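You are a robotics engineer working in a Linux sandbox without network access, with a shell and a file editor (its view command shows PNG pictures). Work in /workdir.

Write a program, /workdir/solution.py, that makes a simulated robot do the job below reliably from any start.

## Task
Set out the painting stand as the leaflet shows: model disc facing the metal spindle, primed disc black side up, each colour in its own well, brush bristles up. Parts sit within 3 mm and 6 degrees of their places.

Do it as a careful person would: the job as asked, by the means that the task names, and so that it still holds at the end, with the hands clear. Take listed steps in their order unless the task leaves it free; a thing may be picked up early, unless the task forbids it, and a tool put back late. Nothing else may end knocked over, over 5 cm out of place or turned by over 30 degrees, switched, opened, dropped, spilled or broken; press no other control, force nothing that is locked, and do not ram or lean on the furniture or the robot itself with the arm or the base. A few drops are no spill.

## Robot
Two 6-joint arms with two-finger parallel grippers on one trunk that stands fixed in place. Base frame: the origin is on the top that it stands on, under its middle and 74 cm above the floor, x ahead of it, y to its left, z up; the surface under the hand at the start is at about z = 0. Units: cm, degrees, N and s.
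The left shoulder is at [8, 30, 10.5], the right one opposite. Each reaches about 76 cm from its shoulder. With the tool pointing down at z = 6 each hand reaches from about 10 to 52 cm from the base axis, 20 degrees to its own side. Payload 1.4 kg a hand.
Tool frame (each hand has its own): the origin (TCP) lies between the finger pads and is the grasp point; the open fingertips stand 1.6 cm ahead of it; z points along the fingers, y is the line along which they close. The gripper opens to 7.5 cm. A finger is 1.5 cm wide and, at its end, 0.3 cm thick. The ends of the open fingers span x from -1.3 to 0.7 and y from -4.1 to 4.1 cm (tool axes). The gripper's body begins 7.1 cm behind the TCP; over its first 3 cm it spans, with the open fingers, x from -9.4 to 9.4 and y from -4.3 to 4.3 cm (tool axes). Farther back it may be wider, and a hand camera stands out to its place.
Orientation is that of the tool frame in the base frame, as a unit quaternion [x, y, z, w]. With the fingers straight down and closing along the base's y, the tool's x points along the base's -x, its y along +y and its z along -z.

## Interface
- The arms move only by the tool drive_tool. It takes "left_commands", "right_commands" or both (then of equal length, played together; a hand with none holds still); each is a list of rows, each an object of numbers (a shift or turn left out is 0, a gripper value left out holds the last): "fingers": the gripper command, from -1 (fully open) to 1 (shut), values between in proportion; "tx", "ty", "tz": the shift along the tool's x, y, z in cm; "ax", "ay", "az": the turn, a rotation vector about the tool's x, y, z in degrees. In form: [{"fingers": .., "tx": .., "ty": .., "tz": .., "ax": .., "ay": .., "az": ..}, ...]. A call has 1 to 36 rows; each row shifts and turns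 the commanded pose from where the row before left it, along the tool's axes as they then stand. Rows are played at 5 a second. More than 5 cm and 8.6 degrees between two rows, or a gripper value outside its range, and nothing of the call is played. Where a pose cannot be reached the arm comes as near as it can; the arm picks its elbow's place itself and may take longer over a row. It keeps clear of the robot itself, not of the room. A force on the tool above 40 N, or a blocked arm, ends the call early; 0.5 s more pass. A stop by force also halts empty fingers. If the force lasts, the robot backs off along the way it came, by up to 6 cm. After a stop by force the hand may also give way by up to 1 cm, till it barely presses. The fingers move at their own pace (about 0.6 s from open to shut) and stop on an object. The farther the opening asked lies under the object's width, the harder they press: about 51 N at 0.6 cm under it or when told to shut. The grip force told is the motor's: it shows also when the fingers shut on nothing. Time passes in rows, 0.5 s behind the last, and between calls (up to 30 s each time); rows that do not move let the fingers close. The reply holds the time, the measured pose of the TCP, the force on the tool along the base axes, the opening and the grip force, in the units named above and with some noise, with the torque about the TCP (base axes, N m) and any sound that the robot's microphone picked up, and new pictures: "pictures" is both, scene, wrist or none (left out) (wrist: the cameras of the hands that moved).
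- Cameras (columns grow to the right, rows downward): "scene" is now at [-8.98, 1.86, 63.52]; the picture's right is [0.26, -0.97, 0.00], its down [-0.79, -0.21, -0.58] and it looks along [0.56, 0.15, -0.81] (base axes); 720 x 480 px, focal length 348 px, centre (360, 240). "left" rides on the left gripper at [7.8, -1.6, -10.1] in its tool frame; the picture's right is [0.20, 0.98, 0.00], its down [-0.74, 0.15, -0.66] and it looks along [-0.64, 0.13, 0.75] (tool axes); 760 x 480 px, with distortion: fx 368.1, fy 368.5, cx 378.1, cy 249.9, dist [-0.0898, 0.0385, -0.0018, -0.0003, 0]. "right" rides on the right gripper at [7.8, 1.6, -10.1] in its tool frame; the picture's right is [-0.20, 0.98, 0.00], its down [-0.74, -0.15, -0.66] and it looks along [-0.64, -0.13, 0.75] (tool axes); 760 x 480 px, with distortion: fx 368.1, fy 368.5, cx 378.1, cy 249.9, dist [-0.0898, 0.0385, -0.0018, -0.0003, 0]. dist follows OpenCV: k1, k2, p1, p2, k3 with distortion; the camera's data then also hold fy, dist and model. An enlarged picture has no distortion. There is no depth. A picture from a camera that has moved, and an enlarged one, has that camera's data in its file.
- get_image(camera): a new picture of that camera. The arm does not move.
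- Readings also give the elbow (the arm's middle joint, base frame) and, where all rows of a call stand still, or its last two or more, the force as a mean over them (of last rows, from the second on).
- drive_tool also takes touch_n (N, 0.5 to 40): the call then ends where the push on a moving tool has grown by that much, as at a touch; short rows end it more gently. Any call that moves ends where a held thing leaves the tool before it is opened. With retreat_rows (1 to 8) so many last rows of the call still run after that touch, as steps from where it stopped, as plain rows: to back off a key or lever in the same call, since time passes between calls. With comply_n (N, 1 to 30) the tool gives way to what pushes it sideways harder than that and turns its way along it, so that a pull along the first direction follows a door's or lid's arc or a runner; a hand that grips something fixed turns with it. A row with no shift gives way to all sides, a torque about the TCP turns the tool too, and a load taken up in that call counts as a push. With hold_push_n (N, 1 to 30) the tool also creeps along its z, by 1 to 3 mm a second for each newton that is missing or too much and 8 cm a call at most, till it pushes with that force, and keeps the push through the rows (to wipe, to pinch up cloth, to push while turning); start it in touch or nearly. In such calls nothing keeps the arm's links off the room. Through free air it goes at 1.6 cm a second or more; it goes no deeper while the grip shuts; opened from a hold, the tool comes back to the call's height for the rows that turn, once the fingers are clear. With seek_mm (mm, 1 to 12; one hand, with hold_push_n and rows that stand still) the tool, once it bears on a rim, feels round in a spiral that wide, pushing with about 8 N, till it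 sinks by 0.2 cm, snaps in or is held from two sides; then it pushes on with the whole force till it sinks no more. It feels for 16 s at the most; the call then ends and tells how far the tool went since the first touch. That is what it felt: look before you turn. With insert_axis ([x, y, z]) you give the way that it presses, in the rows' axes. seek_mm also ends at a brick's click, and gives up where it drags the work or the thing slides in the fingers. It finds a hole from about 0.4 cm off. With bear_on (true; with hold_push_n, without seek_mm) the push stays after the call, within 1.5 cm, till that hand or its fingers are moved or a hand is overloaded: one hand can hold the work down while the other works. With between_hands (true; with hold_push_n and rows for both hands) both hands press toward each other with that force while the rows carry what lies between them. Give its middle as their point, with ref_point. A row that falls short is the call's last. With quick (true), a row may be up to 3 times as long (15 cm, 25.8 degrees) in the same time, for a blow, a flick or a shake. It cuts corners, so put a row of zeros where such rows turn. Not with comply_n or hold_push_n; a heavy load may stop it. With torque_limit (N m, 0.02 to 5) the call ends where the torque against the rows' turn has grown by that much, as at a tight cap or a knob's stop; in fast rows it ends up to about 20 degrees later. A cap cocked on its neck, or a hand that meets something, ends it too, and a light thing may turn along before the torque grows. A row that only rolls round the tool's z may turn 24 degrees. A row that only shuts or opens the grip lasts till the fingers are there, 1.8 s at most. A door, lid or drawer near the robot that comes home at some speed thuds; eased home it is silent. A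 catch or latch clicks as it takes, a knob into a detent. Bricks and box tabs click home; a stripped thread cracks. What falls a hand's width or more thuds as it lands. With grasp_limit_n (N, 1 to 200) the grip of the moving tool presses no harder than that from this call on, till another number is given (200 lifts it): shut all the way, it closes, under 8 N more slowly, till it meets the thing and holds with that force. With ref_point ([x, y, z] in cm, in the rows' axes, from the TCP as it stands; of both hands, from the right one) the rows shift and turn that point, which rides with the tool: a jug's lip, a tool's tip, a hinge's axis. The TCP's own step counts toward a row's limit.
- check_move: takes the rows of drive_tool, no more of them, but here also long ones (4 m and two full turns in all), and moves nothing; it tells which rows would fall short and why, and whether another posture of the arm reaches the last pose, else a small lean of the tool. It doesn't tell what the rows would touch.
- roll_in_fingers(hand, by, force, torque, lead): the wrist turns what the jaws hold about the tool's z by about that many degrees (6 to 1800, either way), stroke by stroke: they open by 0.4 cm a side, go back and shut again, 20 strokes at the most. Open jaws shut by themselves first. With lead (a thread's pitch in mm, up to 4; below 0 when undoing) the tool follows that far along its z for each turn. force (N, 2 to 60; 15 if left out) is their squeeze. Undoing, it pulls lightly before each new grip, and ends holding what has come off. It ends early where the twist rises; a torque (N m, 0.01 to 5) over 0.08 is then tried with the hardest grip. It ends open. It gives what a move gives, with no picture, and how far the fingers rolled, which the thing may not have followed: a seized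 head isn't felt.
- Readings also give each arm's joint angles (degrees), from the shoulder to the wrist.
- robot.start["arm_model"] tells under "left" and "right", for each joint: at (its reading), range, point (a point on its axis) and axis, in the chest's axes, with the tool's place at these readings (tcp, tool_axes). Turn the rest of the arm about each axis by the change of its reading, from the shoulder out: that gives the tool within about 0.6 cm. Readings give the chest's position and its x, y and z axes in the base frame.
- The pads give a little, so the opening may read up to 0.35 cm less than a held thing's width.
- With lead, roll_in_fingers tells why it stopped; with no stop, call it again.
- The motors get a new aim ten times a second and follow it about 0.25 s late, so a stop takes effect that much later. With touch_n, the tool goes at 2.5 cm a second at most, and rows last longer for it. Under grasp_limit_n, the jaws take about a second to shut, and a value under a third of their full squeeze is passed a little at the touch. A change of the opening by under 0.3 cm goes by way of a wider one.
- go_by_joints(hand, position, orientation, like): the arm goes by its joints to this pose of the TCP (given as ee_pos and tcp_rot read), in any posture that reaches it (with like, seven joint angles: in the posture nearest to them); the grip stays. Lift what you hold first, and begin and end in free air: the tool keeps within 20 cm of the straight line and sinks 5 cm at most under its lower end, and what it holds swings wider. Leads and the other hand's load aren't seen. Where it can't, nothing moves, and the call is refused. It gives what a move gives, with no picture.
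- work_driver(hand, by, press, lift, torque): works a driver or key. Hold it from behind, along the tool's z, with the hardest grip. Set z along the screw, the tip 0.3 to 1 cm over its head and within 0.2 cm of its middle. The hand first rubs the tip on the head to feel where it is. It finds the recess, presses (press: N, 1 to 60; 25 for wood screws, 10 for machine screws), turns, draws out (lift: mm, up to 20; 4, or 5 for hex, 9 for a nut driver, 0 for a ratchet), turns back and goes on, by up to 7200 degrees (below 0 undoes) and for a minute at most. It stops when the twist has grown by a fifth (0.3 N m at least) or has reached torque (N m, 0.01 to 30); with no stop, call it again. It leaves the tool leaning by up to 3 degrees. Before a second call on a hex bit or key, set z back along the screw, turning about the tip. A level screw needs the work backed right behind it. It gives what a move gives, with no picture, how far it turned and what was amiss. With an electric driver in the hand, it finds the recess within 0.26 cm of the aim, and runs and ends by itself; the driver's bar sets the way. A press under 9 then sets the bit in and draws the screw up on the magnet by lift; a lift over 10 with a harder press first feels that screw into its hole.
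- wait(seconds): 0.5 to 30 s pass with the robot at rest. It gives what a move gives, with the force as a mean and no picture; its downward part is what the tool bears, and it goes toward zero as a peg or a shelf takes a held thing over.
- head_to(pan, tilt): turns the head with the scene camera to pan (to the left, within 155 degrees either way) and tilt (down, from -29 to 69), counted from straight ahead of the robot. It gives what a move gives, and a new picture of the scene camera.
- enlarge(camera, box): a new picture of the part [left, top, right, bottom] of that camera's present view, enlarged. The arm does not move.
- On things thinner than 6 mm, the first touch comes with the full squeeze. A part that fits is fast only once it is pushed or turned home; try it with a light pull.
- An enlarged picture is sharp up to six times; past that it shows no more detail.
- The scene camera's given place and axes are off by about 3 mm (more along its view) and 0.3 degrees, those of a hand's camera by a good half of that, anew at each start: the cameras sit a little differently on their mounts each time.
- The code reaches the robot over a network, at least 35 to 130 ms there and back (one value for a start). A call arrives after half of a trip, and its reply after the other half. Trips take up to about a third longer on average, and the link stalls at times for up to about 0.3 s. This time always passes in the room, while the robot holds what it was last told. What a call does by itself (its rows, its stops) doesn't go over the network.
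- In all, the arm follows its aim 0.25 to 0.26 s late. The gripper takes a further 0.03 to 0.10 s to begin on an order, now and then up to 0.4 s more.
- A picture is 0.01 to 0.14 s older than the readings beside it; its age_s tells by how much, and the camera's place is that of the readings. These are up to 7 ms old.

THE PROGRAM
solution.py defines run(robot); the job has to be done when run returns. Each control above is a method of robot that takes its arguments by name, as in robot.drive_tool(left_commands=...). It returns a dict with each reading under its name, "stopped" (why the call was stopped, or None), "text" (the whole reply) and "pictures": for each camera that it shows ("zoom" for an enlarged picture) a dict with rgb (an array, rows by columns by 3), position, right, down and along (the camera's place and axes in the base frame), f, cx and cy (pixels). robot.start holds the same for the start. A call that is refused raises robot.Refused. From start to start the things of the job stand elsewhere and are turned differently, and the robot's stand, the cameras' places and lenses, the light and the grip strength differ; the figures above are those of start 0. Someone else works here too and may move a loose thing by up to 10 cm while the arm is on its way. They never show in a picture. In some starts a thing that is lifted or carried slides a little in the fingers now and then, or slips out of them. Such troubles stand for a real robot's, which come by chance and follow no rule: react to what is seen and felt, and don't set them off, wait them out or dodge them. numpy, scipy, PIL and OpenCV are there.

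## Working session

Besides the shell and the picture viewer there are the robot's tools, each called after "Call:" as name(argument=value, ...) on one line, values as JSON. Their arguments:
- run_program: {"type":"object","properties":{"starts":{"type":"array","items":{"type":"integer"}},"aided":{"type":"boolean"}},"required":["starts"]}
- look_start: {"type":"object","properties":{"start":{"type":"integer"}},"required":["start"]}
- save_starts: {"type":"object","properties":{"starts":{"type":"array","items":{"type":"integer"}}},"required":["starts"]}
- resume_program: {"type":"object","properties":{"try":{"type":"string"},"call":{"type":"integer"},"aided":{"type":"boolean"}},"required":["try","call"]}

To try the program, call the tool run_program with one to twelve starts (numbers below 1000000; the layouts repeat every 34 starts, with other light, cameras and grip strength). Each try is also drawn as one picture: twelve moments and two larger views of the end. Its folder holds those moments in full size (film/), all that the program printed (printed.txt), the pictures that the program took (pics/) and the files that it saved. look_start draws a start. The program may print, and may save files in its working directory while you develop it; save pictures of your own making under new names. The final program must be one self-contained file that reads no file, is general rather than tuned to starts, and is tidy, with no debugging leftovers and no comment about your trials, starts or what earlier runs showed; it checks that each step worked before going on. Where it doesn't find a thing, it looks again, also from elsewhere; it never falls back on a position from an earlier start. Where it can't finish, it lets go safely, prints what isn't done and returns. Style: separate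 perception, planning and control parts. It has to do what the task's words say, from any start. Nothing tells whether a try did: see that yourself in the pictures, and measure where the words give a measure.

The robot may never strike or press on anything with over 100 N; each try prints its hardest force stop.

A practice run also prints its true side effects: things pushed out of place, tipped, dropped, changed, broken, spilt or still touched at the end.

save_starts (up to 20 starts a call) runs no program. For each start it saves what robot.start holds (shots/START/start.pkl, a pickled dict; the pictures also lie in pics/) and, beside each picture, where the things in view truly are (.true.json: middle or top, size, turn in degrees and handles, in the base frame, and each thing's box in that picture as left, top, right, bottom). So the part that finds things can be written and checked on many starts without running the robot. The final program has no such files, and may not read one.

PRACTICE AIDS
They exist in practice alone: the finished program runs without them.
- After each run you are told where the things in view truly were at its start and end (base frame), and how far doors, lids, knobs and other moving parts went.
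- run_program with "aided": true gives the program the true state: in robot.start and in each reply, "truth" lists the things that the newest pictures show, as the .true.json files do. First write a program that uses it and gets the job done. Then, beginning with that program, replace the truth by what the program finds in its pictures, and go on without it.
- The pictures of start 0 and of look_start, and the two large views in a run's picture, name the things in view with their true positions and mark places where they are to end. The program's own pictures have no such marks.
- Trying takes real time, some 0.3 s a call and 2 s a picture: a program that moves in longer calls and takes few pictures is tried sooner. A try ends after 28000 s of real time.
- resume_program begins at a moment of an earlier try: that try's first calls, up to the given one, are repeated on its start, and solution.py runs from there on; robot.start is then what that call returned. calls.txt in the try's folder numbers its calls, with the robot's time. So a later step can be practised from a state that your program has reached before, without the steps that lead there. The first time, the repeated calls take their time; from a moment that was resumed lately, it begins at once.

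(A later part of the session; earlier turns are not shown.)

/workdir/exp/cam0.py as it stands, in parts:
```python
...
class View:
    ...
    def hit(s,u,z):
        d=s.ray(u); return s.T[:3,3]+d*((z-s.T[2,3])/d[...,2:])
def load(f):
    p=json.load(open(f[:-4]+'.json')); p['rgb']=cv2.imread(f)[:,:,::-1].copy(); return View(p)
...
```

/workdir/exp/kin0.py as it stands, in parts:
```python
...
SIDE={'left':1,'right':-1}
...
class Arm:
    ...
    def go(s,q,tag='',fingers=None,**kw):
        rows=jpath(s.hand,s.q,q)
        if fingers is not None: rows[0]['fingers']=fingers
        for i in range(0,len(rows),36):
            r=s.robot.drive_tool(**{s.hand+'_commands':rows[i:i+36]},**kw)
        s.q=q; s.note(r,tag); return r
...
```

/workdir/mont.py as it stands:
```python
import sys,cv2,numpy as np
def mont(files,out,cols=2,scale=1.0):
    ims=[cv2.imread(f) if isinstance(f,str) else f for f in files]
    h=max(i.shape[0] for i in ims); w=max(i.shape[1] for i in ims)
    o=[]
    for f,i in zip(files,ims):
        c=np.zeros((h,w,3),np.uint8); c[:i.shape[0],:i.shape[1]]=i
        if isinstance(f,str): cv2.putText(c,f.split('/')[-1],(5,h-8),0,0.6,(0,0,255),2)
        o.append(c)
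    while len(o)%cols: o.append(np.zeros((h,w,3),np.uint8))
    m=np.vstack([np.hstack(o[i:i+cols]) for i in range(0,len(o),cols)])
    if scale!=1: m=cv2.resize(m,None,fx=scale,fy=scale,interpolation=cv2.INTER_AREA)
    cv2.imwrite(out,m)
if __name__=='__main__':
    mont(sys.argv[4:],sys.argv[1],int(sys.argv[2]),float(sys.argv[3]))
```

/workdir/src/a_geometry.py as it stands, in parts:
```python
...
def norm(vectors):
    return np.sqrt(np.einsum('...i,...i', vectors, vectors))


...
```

View /workdir/v/m.png

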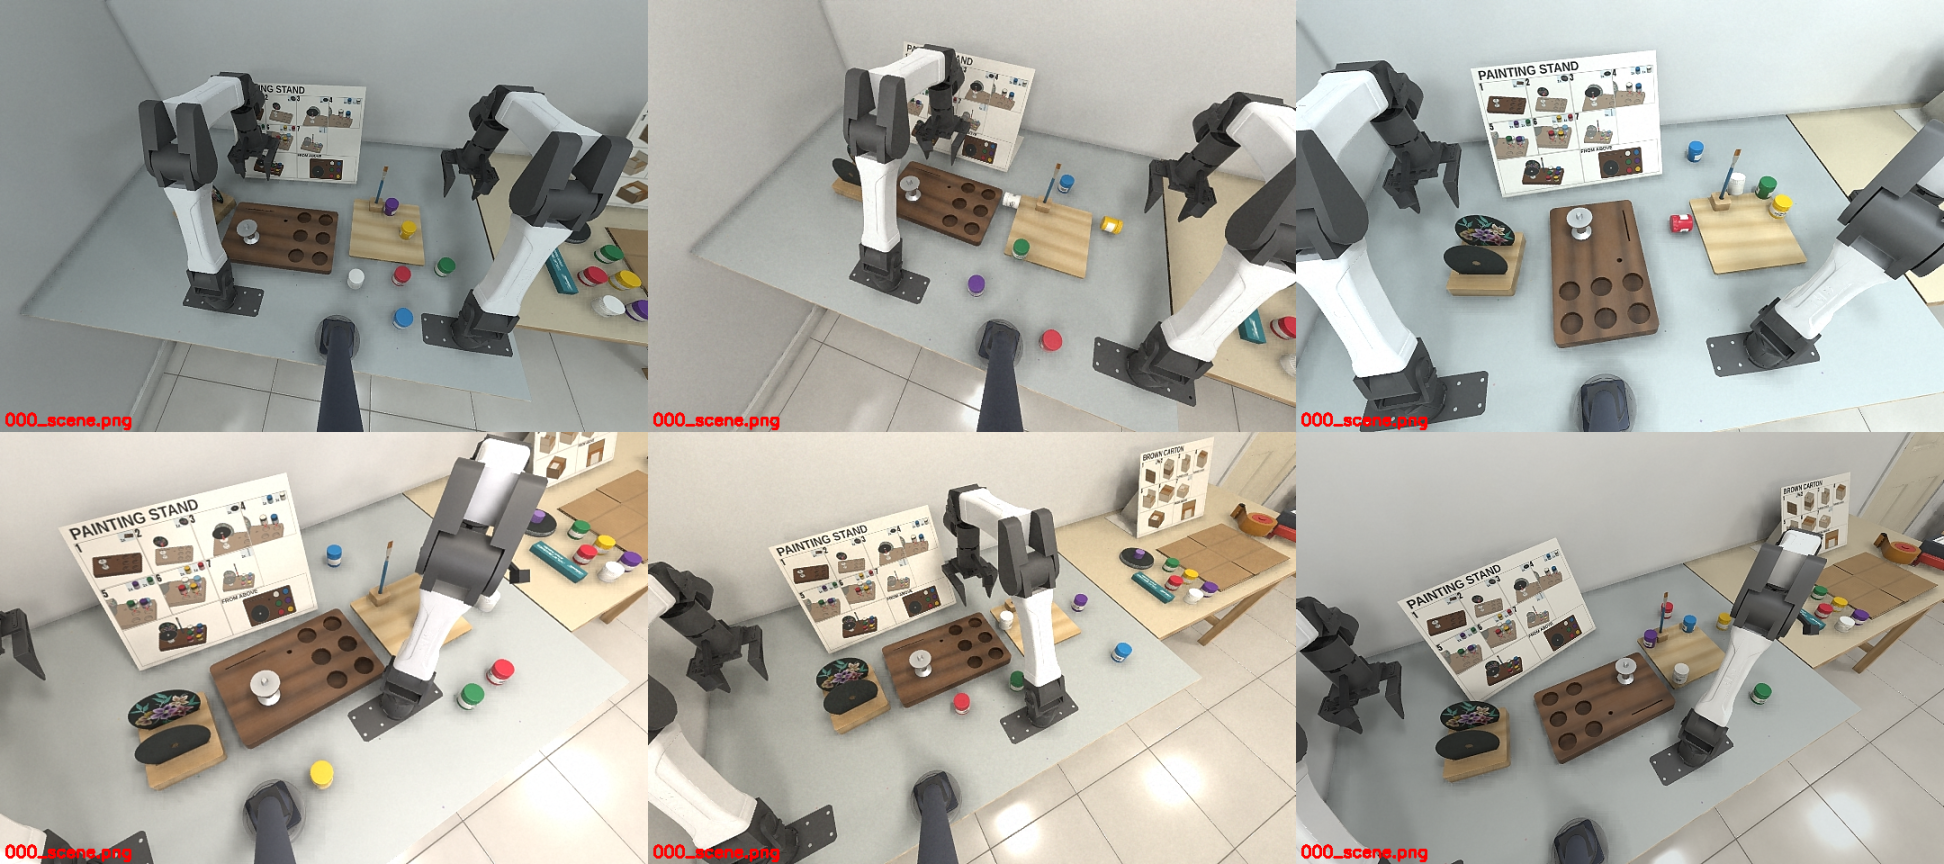

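```bash
cd /workdir/exp && python3 - <<'E'
from cam0 import *
for s,pts in ((11,[(25,315),(140,165),(530,400),(477,215)]),(13,[(690-648,253),(1180-648,425),(1165-648,230)]),(21,[(1202-648,678-432),(1057-648,540-432),(830-648,860-432)]),(20,[(628,686-432),(405,494-432)])):
    v=load(f'../shots/{s}/pics/000_scene.png'); print(s,v.hit(np.array(pts)/0.9,0))
E
```

```text
11 [[ -5.34  76.72   0.  ]
 [ 48.43  79.2    0.  ]
 [ -5.18 -42.06   0.  ]
 [ 42.57 -41.44  -0.  ]]
13 [[ -5.2   82.91   0.  ]
 [ -1.3  -36.68   0.  ]
 [ 44.04 -36.48   0.  ]]
21 [[ -5.53 -75.21  -0.  ]
 [ 64.88 -80.3    0.  ]
 [ -0.15  21.55   0.  ]]
20 [[-15.52 -74.78  -0.  ]
 [ 63.05 -77.21   0.  ]]
```

```bash
cd /workdir
cat > exp/e3.py <<'E'

def proj(p,P):
    d=np.array(P)-p['position']; z=d@p['along']; return np.array([d@p['right']/z*p['f']+p['cx'],d@p['down']/z*p['f']+p['cy']]),z
def run(robot):
    log=[]; arms={h:Arm(robot,h,log) for h in SIDE}
    for h in SIDE:
        a=arms[h]; q=np.radians([0,-10,90,70,0,0]); q[0]=a.q[0]; q[5]=a.q[5]; a.go(q,'up')
        park=np.radians([0,-35,105,20,0,0]); q=park.copy(); q[0]=a.q[0]; a.go(q,'high'); r=a.go(park,'park')
    r=robot.get_image(camera='scene'); sc=r['pictures']['scene']; log.append(dict(tag='scene',r=r))
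    for t in r['truth']:
        if not any(k in t['name'] for k in ('paint','disc','flat brush')): continue
        u,z=proj(sc,t['centre']); h=int(min(max(40,sc['f']*np.linalg.norm(t['size'])/2/z*1.1),240))//2*2; w=h*3//2
        u=np.clip(u,[w,h],[720-w,480-h]).astype(int).tolist()
        log.append(dict(tag=t['name'],r=robot.enlarge(camera='scene',box=[u[0]-w,u[1]-h,u[0]+w,u[1]+h])))
    pickle.dump(log,open('log.pkl','wb'))
E
cat exp/kin0.py exp/e3.py > solution.py
```

```text
(no output)
```

Call:
run_program(starts=[35,40,47,48,52,54,55,59,60,66], aided=true)

```text
start 35: the program ran to its end; ended at 14 s after 20 calls; force stops 0; side effects: none; picture: runs/007_start35/film.png
truly, at the start (base frame, cm): painting stand middle [31.8, 16.9, 4.9], turned -90.0 degrees; model flower disc middle [35.7, 43.9, 7.0], turned -88.0 degrees; primed black disc middle [28.7, 43.6, 7.0], turned -88.0 degrees; white paint jar middle [40.0, -32.8, 2.0], turned 1.0 degrees; blue paint jar middle [26.9, -34.4, 2.3], turned -86.0 degrees; green paint jar middle [54.6, -11.9, 2.3], turned 33.0 degrees; violet paint jar middle [35.5, -8.2, 3.2], turned -130.0 degrees; red paint jar middle [25.1, -16.8, 3.2], turned 170.0 degrees; yellow paint jar middle [41.9, -20.6, 3.2], turned 69.0 degrees; blue flat brush middle [40.0, -13.5, 9.9], turned -87.0 degrees; paint jar board middle [32.3, -17.4, 1.8], turned -87.0 degrees; twin disc holder middle [32.0, 43.7, 1.6], turned -88.0 degrees; painting stand leaflet middle [61.1, 26.0, 13.3], turned -87.0 degrees; brush box middle [27.0, -62.3, 1.0], turned 1.0 degrees
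truly, at the end (base frame, cm): painting stand middle [31.8, 16.9, 4.9], turned -90.0 degrees; model flower disc middle [35.7, 43.9, 7.0], turned -88.0 degrees; primed black disc middle [28.7, 43.6, 7.0], turned -88.0 degrees; white paint jar middle [40.0, -32.8, 2.0], turned 1.0 degrees; blue paint jar middle [26.9, -34.4, 2.3], turned -86.0 degrees; green paint jar middle [54.6, -11.9, 2.3], turned 33.0 degrees; violet paint jar middle [35.5, -8.2, 3.2], turned -130.0 degrees; red paint jar middle [25.1, -16.8, 3.2], turned 170.0 degrees; yellow paint jar middle [41.9, -20.6, 3.2], turned 69.0 degrees; blue flat brush middle [40.0, -13.5, 9.9], turned -87.0 degrees; painting stand leaflet middle [61.1, 26.0, 13.3], turned -87.0 degrees; paint jar board middle [32.3, -17.4, 1.8], turned -87.0 degrees; twin disc holder middle [32.0, 43.7, 1.6], turned -88.0 degrees

start 40: the program ran to its end; ended at 12 s after 18 calls; force stops 0; side effects: none; picture: runs/007_start40/film.png
truly, at the start (base frame, cm): painting stand middle [28.2, 28.2, 4.9], turned -178.0 degrees; model flower disc middle [34.3, 48.8, 7.0], turned -86.0 degrees; primed black disc middle [27.4, 48.3, 7.0], turned -86.0 degrees; white paint jar middle [56.9, -7.8, 2.3], turned -93.0 degrees; blue paint jar middle [43.1, -27.8, 2.3], turned 105.0 degrees; green paint jar middle [13.0, -4.4, 2.3], turned -119.0 degrees; violet paint jar middle [20.3, -16.1, 2.7], turned -13.0 degrees; red paint jar middle [35.1, 2.0, 3.2], turned 8.0 degrees; yellow paint jar middle [28.9, 2.5, 3.2], turned 67.0 degrees; blue flat brush middle [40.4, -2.9, 9.9], turned -90.0 degrees; painting stand leaflet middle [61.5, 29.1, 13.3], turned -86.0 degrees; twin disc holder middle [30.6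, 48.5, 1.6], turned -86.0 degrees; paint jar board middle [32.6, -6.5, 1.8], turned -90.0 degrees; brush box middle [27.0, -52.3, 1.0], turned 1.0 degrees; red tub middle [24.6, -59.7, 1.8], turned -87.0 degrees
truly, at the end (base frame, cm): painting stand middle [28.2, 28.2, 4.9], turned -178.0 degrees; model flower disc middle [34.3, 48.8, 7.0], turned -86.0 degrees; primed black disc middle [27.4, 48.3, 7.0], turned -86.0 degrees; white paint jar middle [56.9, -7.8, 2.3], turned -93.0 degrees; blue paint jar middle [43.1, -27.8, 2.3], turned 105.0 degrees; green paint jar middle [13.0, -4.4, 2.3], turned -119.0 degrees; violet paint jar middle [20.3, -16.1, 2.7], turned -13.0 degrees; red paint jar middle [35.1, 2.0, 3.2], turned 8.0 degrees; yellow paint jar middle [28.9, 2.5, 3.2], turned 67.0 degrees; blue flat brush middle [40.4, -2.9, 9.9], turned -90.0 degrees; painting stand leaflet middle [61.5, 29.1, 13.3], turned -86.0 degrees

start 47: the program ran to its end; ended at 12 s after 18 calls; force stops 0; side effects: none; picture: runs/007_start47/film.png
truly, at the start (base frame, cm): painting stand middle [32.5, 26.7, 4.9], turned -93.0 degrees; model flower disc middle [35.5, 52.8, 7.0], turned -92.0 degrees; primed black disc middle [28.5, 53.1, 7.0], turned -92.0 degrees; white paint jar middle [38.8, 6.9, 2.0], turned 0.0 degrees; blue paint jar middle [50.0, -7.2, 2.3], turned 155.0 degrees; green paint jar middle [23.2, 0.8, 3.2], turned -71.0 degrees; violet paint jar middle [10.7, 8.5, 2.3], turned -98.0 degrees; red paint jar middle [4.5, -10.3, 2.3], turned 89.0 degrees; yellow paint jar middle [39.6, -21.2, 2.0], turned -3.0 degrees; blue flat brush middle [40.3, -2.3, 9.9], turned -90.0 degrees; painting stand leaflet middle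 [61.8, 31.6, 13.3], turned -94.0 degrees; twin disc holder middle [31.7, 53.0, 1.6], turned -92.0 degrees; paint jar board middle [32.5, -5.8, 1.8], turned -90.0 degrees; brush box middle [27.0, -52.3, 1.0], turned 1.0 degrees
truly, at the end (base frame, cm): painting stand middle [32.5, 26.7, 4.9], turned -93.0 degrees; model flower disc middle [35.5, 52.8, 7.0], turned -92.0 degrees; primed black disc middle [28.5, 53.1, 7.0], turned -92.0 degrees; white paint jar middle [38.8, 6.9, 2.0], turned 0.0 degrees; blue paint jar middle [50.0, -7.2, 2.3], turned 155.0 degrees; green paint jar middle [23.2, 0.8, 3.2], turned -71.0 degrees; violet paint jar middle [10.7, 8.5, 2.3], turned -98.0 degrees; red paint jar middle [4.5, -10.3, 2.3], turned 89.0 degrees; yellow paint jar middle [39.6, -21.2, 2.0], turned -3.0 degrees; blue flat brush middle [40.3, -2.3, 9.9], turned -90.0 degrees; painting stand leaflet middle [61.8, 31.6, 13.3], turned -94.0 degrees

start 48: the program ran to its end; ended at 16 s after 19 calls; force stops 0; side effects: none; picture: runs/007_start48/film.png
truly, at the start (base frame, cm): painting stand middle [26.7, -5.1, 4.9], turned -116.0 degrees; model flower disc middle [34.2, 23.3, 7.0], turned -93.0 degrees; primed black disc middle [27.2, 23.7, 7.0], turned -93.0 degrees; white paint jar middle [54.6, -36.0, 2.3], turned -12.0 degrees; blue paint jar middle [43.5, -55.6, 2.3], turned -50.0 degrees; green paint jar middle [31.4, -52.0, 2.3], turned -109.0 degrees; violet paint jar middle [16.9, -47.6, 2.3], turned -99.0 degrees; red paint jar middle [20.2, -31.0, 2.7], turned 51.0 degrees; yellow paint jar middle [25.9, -41.0, 3.2], turned -105.0 degrees; blue flat brush middle [39.9, -33.3, 9.8], turned -86.0 degrees; twin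 disc holder middle [30.5, 23.5, 1.6], turned -93.0 degrees; paint jar board middle [32.6, -36.5, 1.8], turned -90.0 degrees; painting stand leaflet middle [57.7, 5.0, 13.3], turned -81.0 degrees; brush box middle [27.0, -82.3, 1.0], turned 1.0 degrees; red tub middle [24.6, -89.7, 1.8], turned -87.0 degrees
truly, at the end (base frame, cm): painting stand middle [26.7, -5.1, 4.9], turned -116.0 degrees; model flower disc middle [34.2, 23.3, 7.0], turned -93.0 degrees; primed black disc middle [27.2, 23.7, 7.0], turned -93.0 degrees; white paint jar middle [54.6, -36.0, 2.3], turned -12.0 degrees; blue paint jar middle [43.5, -55.6, 2.3], turned -50.0 degrees; green paint jar middle [31.4, -52.0, 2.3], turned -109.0 degrees; violet paint jar middle [16.9, -47.6, 2.3], turned -99.0 degrees; red paint jar middle [20.2, -31.0, 2.7], turned 51.0 degrees; yellow paint jar middle [25.9, -41.0, 3.2], turned -105.0 degrees; blue flat brush middle [39.9, -33.3, 9.8], turned -86.0 degrees; twin disc holder middle [30.5, 23.5, 1.6], turned -93.0 degrees; paint jar board middle [32.6, -36.5, 1.8], turned -90.0 degrees

start 52: the program ran to its end; ended at 12 s after 20 calls; force stops 0; side effects: none; picture: runs/007_start52/film.png
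truly, at the start (base frame, cm): painting stand middle [25.6, 13.4, 4.9], turned -85.0 degrees; model flower disc middle [34.4, 44.5, 7.0], turned -84.0 degrees; primed black disc middle [27.5, 43.7, 7.0], turned -84.0 degrees; white paint jar middle [17.6, -15.3, 2.0], turned -90.0 degrees; blue paint jar middle [39.9, -28.8, 2.8], turned -29.0 degrees; green paint jar middle [40.2, -37.9, 2.3], turned 153.0 degrees; violet paint jar middle [12.9, -23.8, 2.3], turned -164.0 degrees; red paint jar middle [40.9, -3.6, 2.3], turned -69.0 degrees; yellow paint jar middle [40.6, -21.0, 3.2], turned 15.0 degrees; blue flat brush middle [40.4, -12.9, 9.9], turned -90.0 degrees; paint jar board middle [32.6, -16.5, 1.8], turned -90.0 degrees; painting stand leaflet middle [57.5, 21.3, 13.3], turned -96.0 degrees; twin disc holder middle [30.7, 44.0, 1.6], turned -84.0 degrees; brush box middle [27.0, -62.3, 1.0], turned 1.0 degrees; red tub middle [24.6, -69.7, 1.8], turned -87.0 degrees
truly, at the end (base frame, cm): painting stand middle [25.6, 13.4, 4.9], turned -85.0 degrees; model flower disc middle [34.4, 44.5, 7.0], turned -84.0 degrees; primed black disc middle [27.5, 43.7, 7.0], turned -84.0 degrees; white paint jar middle [17.6, -15.3, 2.0], turned -90.0 degrees; blue paint jar middle [39.9, -28.8, 2.8], turned -29.0 degrees; green paint jar middle [40.2, -37.9, 2.3], turned 153.0 degrees; violet paint jar middle [12.9, -23.8, 2.3], turned -164.0 degrees; red paint jar middle [40.9, -3.6, 2.3], turned -69.0 degrees; yellow paint jar middle [40.6, -21.0, 3.2], turned 15.0 degrees; blue flat brush middle [40.4, -12.9, 9.9], turned -90.0 degrees; painting stand leaflet middle [57.5, 21.3, 13.3], turned -96.0 degrees; twin disc holder middle [30.7, 44.0, 1.6], turned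 -84.0 degrees; paint jar board middle [32.6, -16.5, 1.8], turned -90.0 degrees

start 54: the program ran to its end; ended at 15 s after 17 calls; force stops 0; side effects: none; picture: runs/007_start54/film.png
truly, at the start (base frame, cm): painting stand middle [22.3, -16.0, 4.9], turned -90.0 degrees; model flower disc middle [24.3, 9.4, 7.0], turned -94.0 degrees; primed black disc middle [17.3, 9.9, 7.0], turned -94.0 degrees; white paint jar middle [15.9, -64.6, 2.3], turned -38.0 degrees; blue paint jar middle [47.9, -40.6, 2.3], turned -30.0 degrees; green paint jar middle [-0.8, -42.8, 2.3], turned -83.0 degrees; violet paint jar middle [18.3, -46.5, 3.2], turned -34.0 degrees; red paint jar middle [0.2, -52.1, 2.3], turned 144.0 degrees; yellow paint jar middle [1.4, -9.7, 2.3], turned 85.0 degrees; blue flat brush middle [30.4, -42.9, 9.9], turned -90.0 degrees; paint jar board middle [22.6, -46.5, 1.8], turned -90.0 degrees; twin disc holder middle [20.6, 9.6, 1.6], turned -94.0 degrees; painting stand leaflet middle [47.5, -8.8, 13.3], turned -96.0 degrees; brush box middle [17.0, -92.3, 1.0], turned 1.0 degrees
truly, at the end (base frame, cm): painting stand middle [22.3, -16.0, 4.9], turned -90.0 degrees; model flower disc middle [24.3, 9.4, 7.0], turned -94.0 degrees; primed black disc middle [17.3, 9.9, 7.0], turned -94.0 degrees; white paint jar middle [15.9, -64.6, 2.3], turned -38.0 degrees; blue paint jar middle [47.9, -40.6, 2.3], turned -30.0 degrees; green paint jar middle [-0.8, -42.8, 2.3], turned -83.0 degrees; violet paint jar middle [18.3, -46.5, 3.2], turned -34.0 degrees; yellow paint jar middle [1.4, -9.7, 2.3], turned 85.0 degrees; blue flat brush middle [30.4, -42.9, 9.9], turned -90.0 degrees; painting stand leaflet middle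 [47.5, -8.8, 13.3], turned -96.0 degrees

start 55: the program ran to its end; ended at 13 s after 20 calls; force stops 0; side effects: none; picture: runs/007_start55/film.png
truly, at the start (base frame, cm): painting stand middle [32.3, -16.0, 4.9], turned -90.0 degrees; model flower disc middle [34.3, 10.2, 7.0], turned -85.0 degrees; primed black disc middle [27.4, 9.6, 7.0], turned -85.0 degrees; white paint jar middle [34.8, -37.0, 3.2], turned -55.0 degrees; blue paint jar middle [10.4, -60.4, 2.3], turned 103.0 degrees; green paint jar middle [15.7, -29.1, 2.3], turned -31.0 degrees; violet paint jar middle [31.3, -62.9, 2.3], turned -158.0 degrees; red paint jar middle [16.4, -13.4, 2.3], turned 169.0 degrees; yellow paint jar middle [40.7, -54.0, 3.2], turned -41.0 degrees; blue flat brush middle [40.4, -42.9, 9.9], turned -90.0 degrees; paint jar board middle [32.6, -46.5, 1.8], turned -90.0 degrees; twin disc holder middle [30.6, 9.9, 1.6], turned -85.0 degrees; painting stand leaflet middle [59.5, -6.2, 13.3], turned -86.0 degrees
truly, at the end (base frame, cm): painting stand middle [32.3, -16.0, 4.9], turned -90.0 degrees; model flower disc middle [34.3, 10.2, 7.0], turned -85.0 degrees; primed black disc middle [27.4, 9.6, 7.0], turned -85.0 degrees; white paint jar middle [34.8, -37.0, 3.2], turned -55.0 degrees; blue paint jar middle [10.4, -60.4, 2.3], turned 103.0 degrees; green paint jar middle [15.7, -29.1, 2.3], turned -31.0 degrees; violet paint jar middle [31.3, -62.9, 2.3], turned -158.0 degrees; red paint jar middle [16.4, -13.4, 2.3], turned 169.0 degrees; yellow paint jar middle [40.7, -54.0, 3.2], turned -41.0 degrees; blue flat brush middle [40.4, -42.9, 9.9], turned -90.0 degrees; paint jar board middle [32.6, -46.5, 1.8], turned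 -90.0 degrees; painting stand leaflet middle [59.5, -6.2, 13.3], turned -86.0 degrees; twin disc holder middle [30.6, 9.9, 1.6], turned -85.0 degrees

start 59: the program ran to its end; ended at 16 s after 19 calls; force stops 0; side effects: none; picture: runs/007_start59/film.png
truly, at the start (base frame, cm): painting stand middle [27.1, -17.3, 4.9], turned 91.0 degrees; model flower disc middle [33.9, 12.8, 7.0], turned -101.0 degrees; primed black disc middle [27.1, 14.1, 7.0], turned -101.0 degrees; white paint jar middle [24.3, -39.1, 3.2], turned 112.0 degrees; blue paint jar middle [39.4, -53.2, 3.2], turned 70.0 degrees; green paint jar middle [9.7, -54.4, 2.3], turned 136.0 degrees; violet paint jar middle [39.4, -38.6, 3.2], turned 110.0 degrees; red paint jar middle [49.2, -51.2, 2.3], turned -34.0 degrees; yellow paint jar middle [35.9, -64.8, 2.3], turned -51.0 degrees; blue flat brush middle [40.4, -42.9, 9.9], turned -90.0 degrees; twin disc holder middle [30.3, 13.5, 1.6], turned -101.0 degrees; paint jar board middle [32.6, -46.5, 1.8], turned -90.0 degrees; brush box middle [27.0, -92.3, 1.0], turned 1.0 degrees; painting stand leaflet middle [57.0, -3.8, 13.3], turned -73.0 degrees; red tub middle [24.6, -99.7, 1.8], turned -87.0 degrees
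truly, at the end (base frame, cm): painting stand middle [27.1, -17.3, 4.9], turned 91.0 degrees; model flower disc middle [33.9, 12.8, 7.0], turned -101.0 degrees; primed black disc middle [27.1, 14.1, 7.0], turned -101.0 degrees; white paint jar middle [24.3, -39.1, 3.2], turned 112.0 degrees; blue paint jar middle [39.4, -53.2, 3.2], turned 70.0 degrees; green paint jar middle [9.7, -54.4, 2.3], turned 136.0 degrees; violet paint jar middle [39.4, -38.6, 3.2], turned 110.0 degrees; red paint jar middle [49.2, -51.2, 2.3], turned -34.0 degrees; yellow paint jar middle [35.9, -64.8, 2.3], turned -51.0 degrees; blue flat brush middle [40.4, -42.9, 9.9], turned -90.0 degrees; twin disc holder middle [30.3, 13.5, 1.6], turned -101.0 degrees; paint jar board middle [32.6, -46.5, 1.8], turned -90.0 degrees

start 60: the program ran to its end; ended at 13 s after 18 calls; force stops 0; side effects: none; picture: runs/007_start60/film.png
truly, at the start (base frame, cm): painting stand middle [32.1, 23.0, 4.9], turned -90.0 degrees; model flower disc middle [35.4, 52.6, 7.0], turned -94.0 degrees; primed black disc middle [28.4, 53.0, 7.0], turned -94.0 degrees; white paint jar middle [61.9, -6.0, 2.3], turned -33.0 degrees; blue paint jar middle [33.8, -0.7, 3.2], turned -170.0 degrees; green paint jar middle [26.6, 1.8, 3.2], turned 33.0 degrees; violet paint jar middle [12.3, -10.7, 2.3], turned -150.0 degrees; red paint jar middle [16.4, 29.1, 2.3], turned -125.0 degrees; yellow paint jar middle [22.4, -13.1, 3.2], turned 176.0 degrees; blue flat brush middle [40.4, -2.9, 9.9], turned -90.0 degrees; painting stand leaflet middle [57.7, 31.8, 13.3], turned -87.0 degrees; twin disc holder middle [31.7, 52.8, 1.6], turned -94.0 degrees; paint jar board middle [32.6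, -6.5, 1.8], turned -90.0 degrees; brush box middle [27.0, -52.3, 1.0], turned 1.0 degrees
truly, at the end (base frame, cm): painting stand middle [32.1, 23.0, 4.9], turned -90.0 degrees; model flower disc middle [35.4, 52.6, 7.0], turned -94.0 degrees; primed black disc middle [28.4, 53.0, 7.0], turned -94.0 degrees; white paint jar middle [61.9, -6.0, 2.3], turned -33.0 degrees; blue paint jar middle [33.8, -0.7, 3.2], turned -170.0 degrees; green paint jar middle [26.6, 1.8, 3.2], turned 33.0 degrees; violet paint jar middle [12.3, -10.7, 2.3], turned -150.0 degrees; red paint jar middle [16.4, 29.1, 2.3], turned -125.0 degrees; yellow paint jar middle [22.4, -13.1, 3.2], turned 176.0 degrees; blue flat brush middle [40.4, -2.9, 9.9], turned -90.0 degrees; painting stand leaflet middle [57.7, 31.8, 13.3], turned -87.0 degrees

start 66: the program ran to its end; ended at 15 s after 20 calls; force stops 0; side effects: none; picture: runs/007_start66/film.png
truly, at the start (base frame, cm): painting stand middle [27.3, -12.1, 4.9], turned 179.0 degrees; model flower disc middle [34.2, 13.1, 7.0], turned -93.0 degrees; primed black disc middle [27.2, 13.4, 7.0], turned -93.0 degrees; white paint jar middle [32.9, -49.8, 3.2], turned -120.0 degrees; blue paint jar middle [41.3, -61.9, 2.0], turned -5.0 degrees; green paint jar middle [22.8, -36.3, 3.2], turned -29.0 degrees; violet paint jar middle [40.8, -36.1, 3.2], turned 159.0 degrees; red paint jar middle [31.0, -56.7, 3.2], turned -7.0 degrees; yellow paint jar middle [14.8, -53.7, 2.3], turned 93.0 degrees; blue flat brush middle [40.4, -42.9, 9.9], turned -90.0 degrees; twin disc holder middle [30.4, 13.3, 1.6], turned -93.0 degrees; paint jar board middle [32.6, -46.5, 1.8], turned -90.0 degrees; brush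 box middle [27.0, -92.3, 1.0], turned 1.0 degrees; red tub middle [24.6, -99.7, 1.8], turned -87.0 degrees
truly, at the end (base frame, cm): painting stand middle [27.3, -12.1, 4.9], turned 179.0 degrees; model flower disc middle [34.2, 13.1, 7.0], turned -93.0 degrees; primed black disc middle [27.2, 13.4, 7.0], turned -93.0 degrees; white paint jar middle [32.9, -49.8, 3.2], turned -120.0 degrees; blue paint jar middle [41.3, -61.9, 2.0], turned -5.0 degrees; green paint jar middle [22.8, -36.3, 3.2], turned -29.0 degrees; violet paint jar middle [40.8, -36.1, 3.2], turned 159.0 degrees; red paint jar middle [31.0, -56.7, 3.2], turned -7.0 degrees; yellow paint jar middle [14.8, -53.7, 2.3], turned 93.0 degrees; blue flat brush middle [40.4, -42.9, 9.9], turned -90.0 degrees; painting stand leaflet middle [59.5, -18.8, 13.3], turned -82.0 degrees; twin disc holder middle [30.4, 13.3, 1.6], turned -93.0 degrees
```

```bash
cd /workdir && python3 mont.py v/m.png 3 0.9 $(for s in 40 47 48 54 60 66; do ls runs/007_start$s/pics/*scene.png | tail -1; done)
```

```text
(no output)
```

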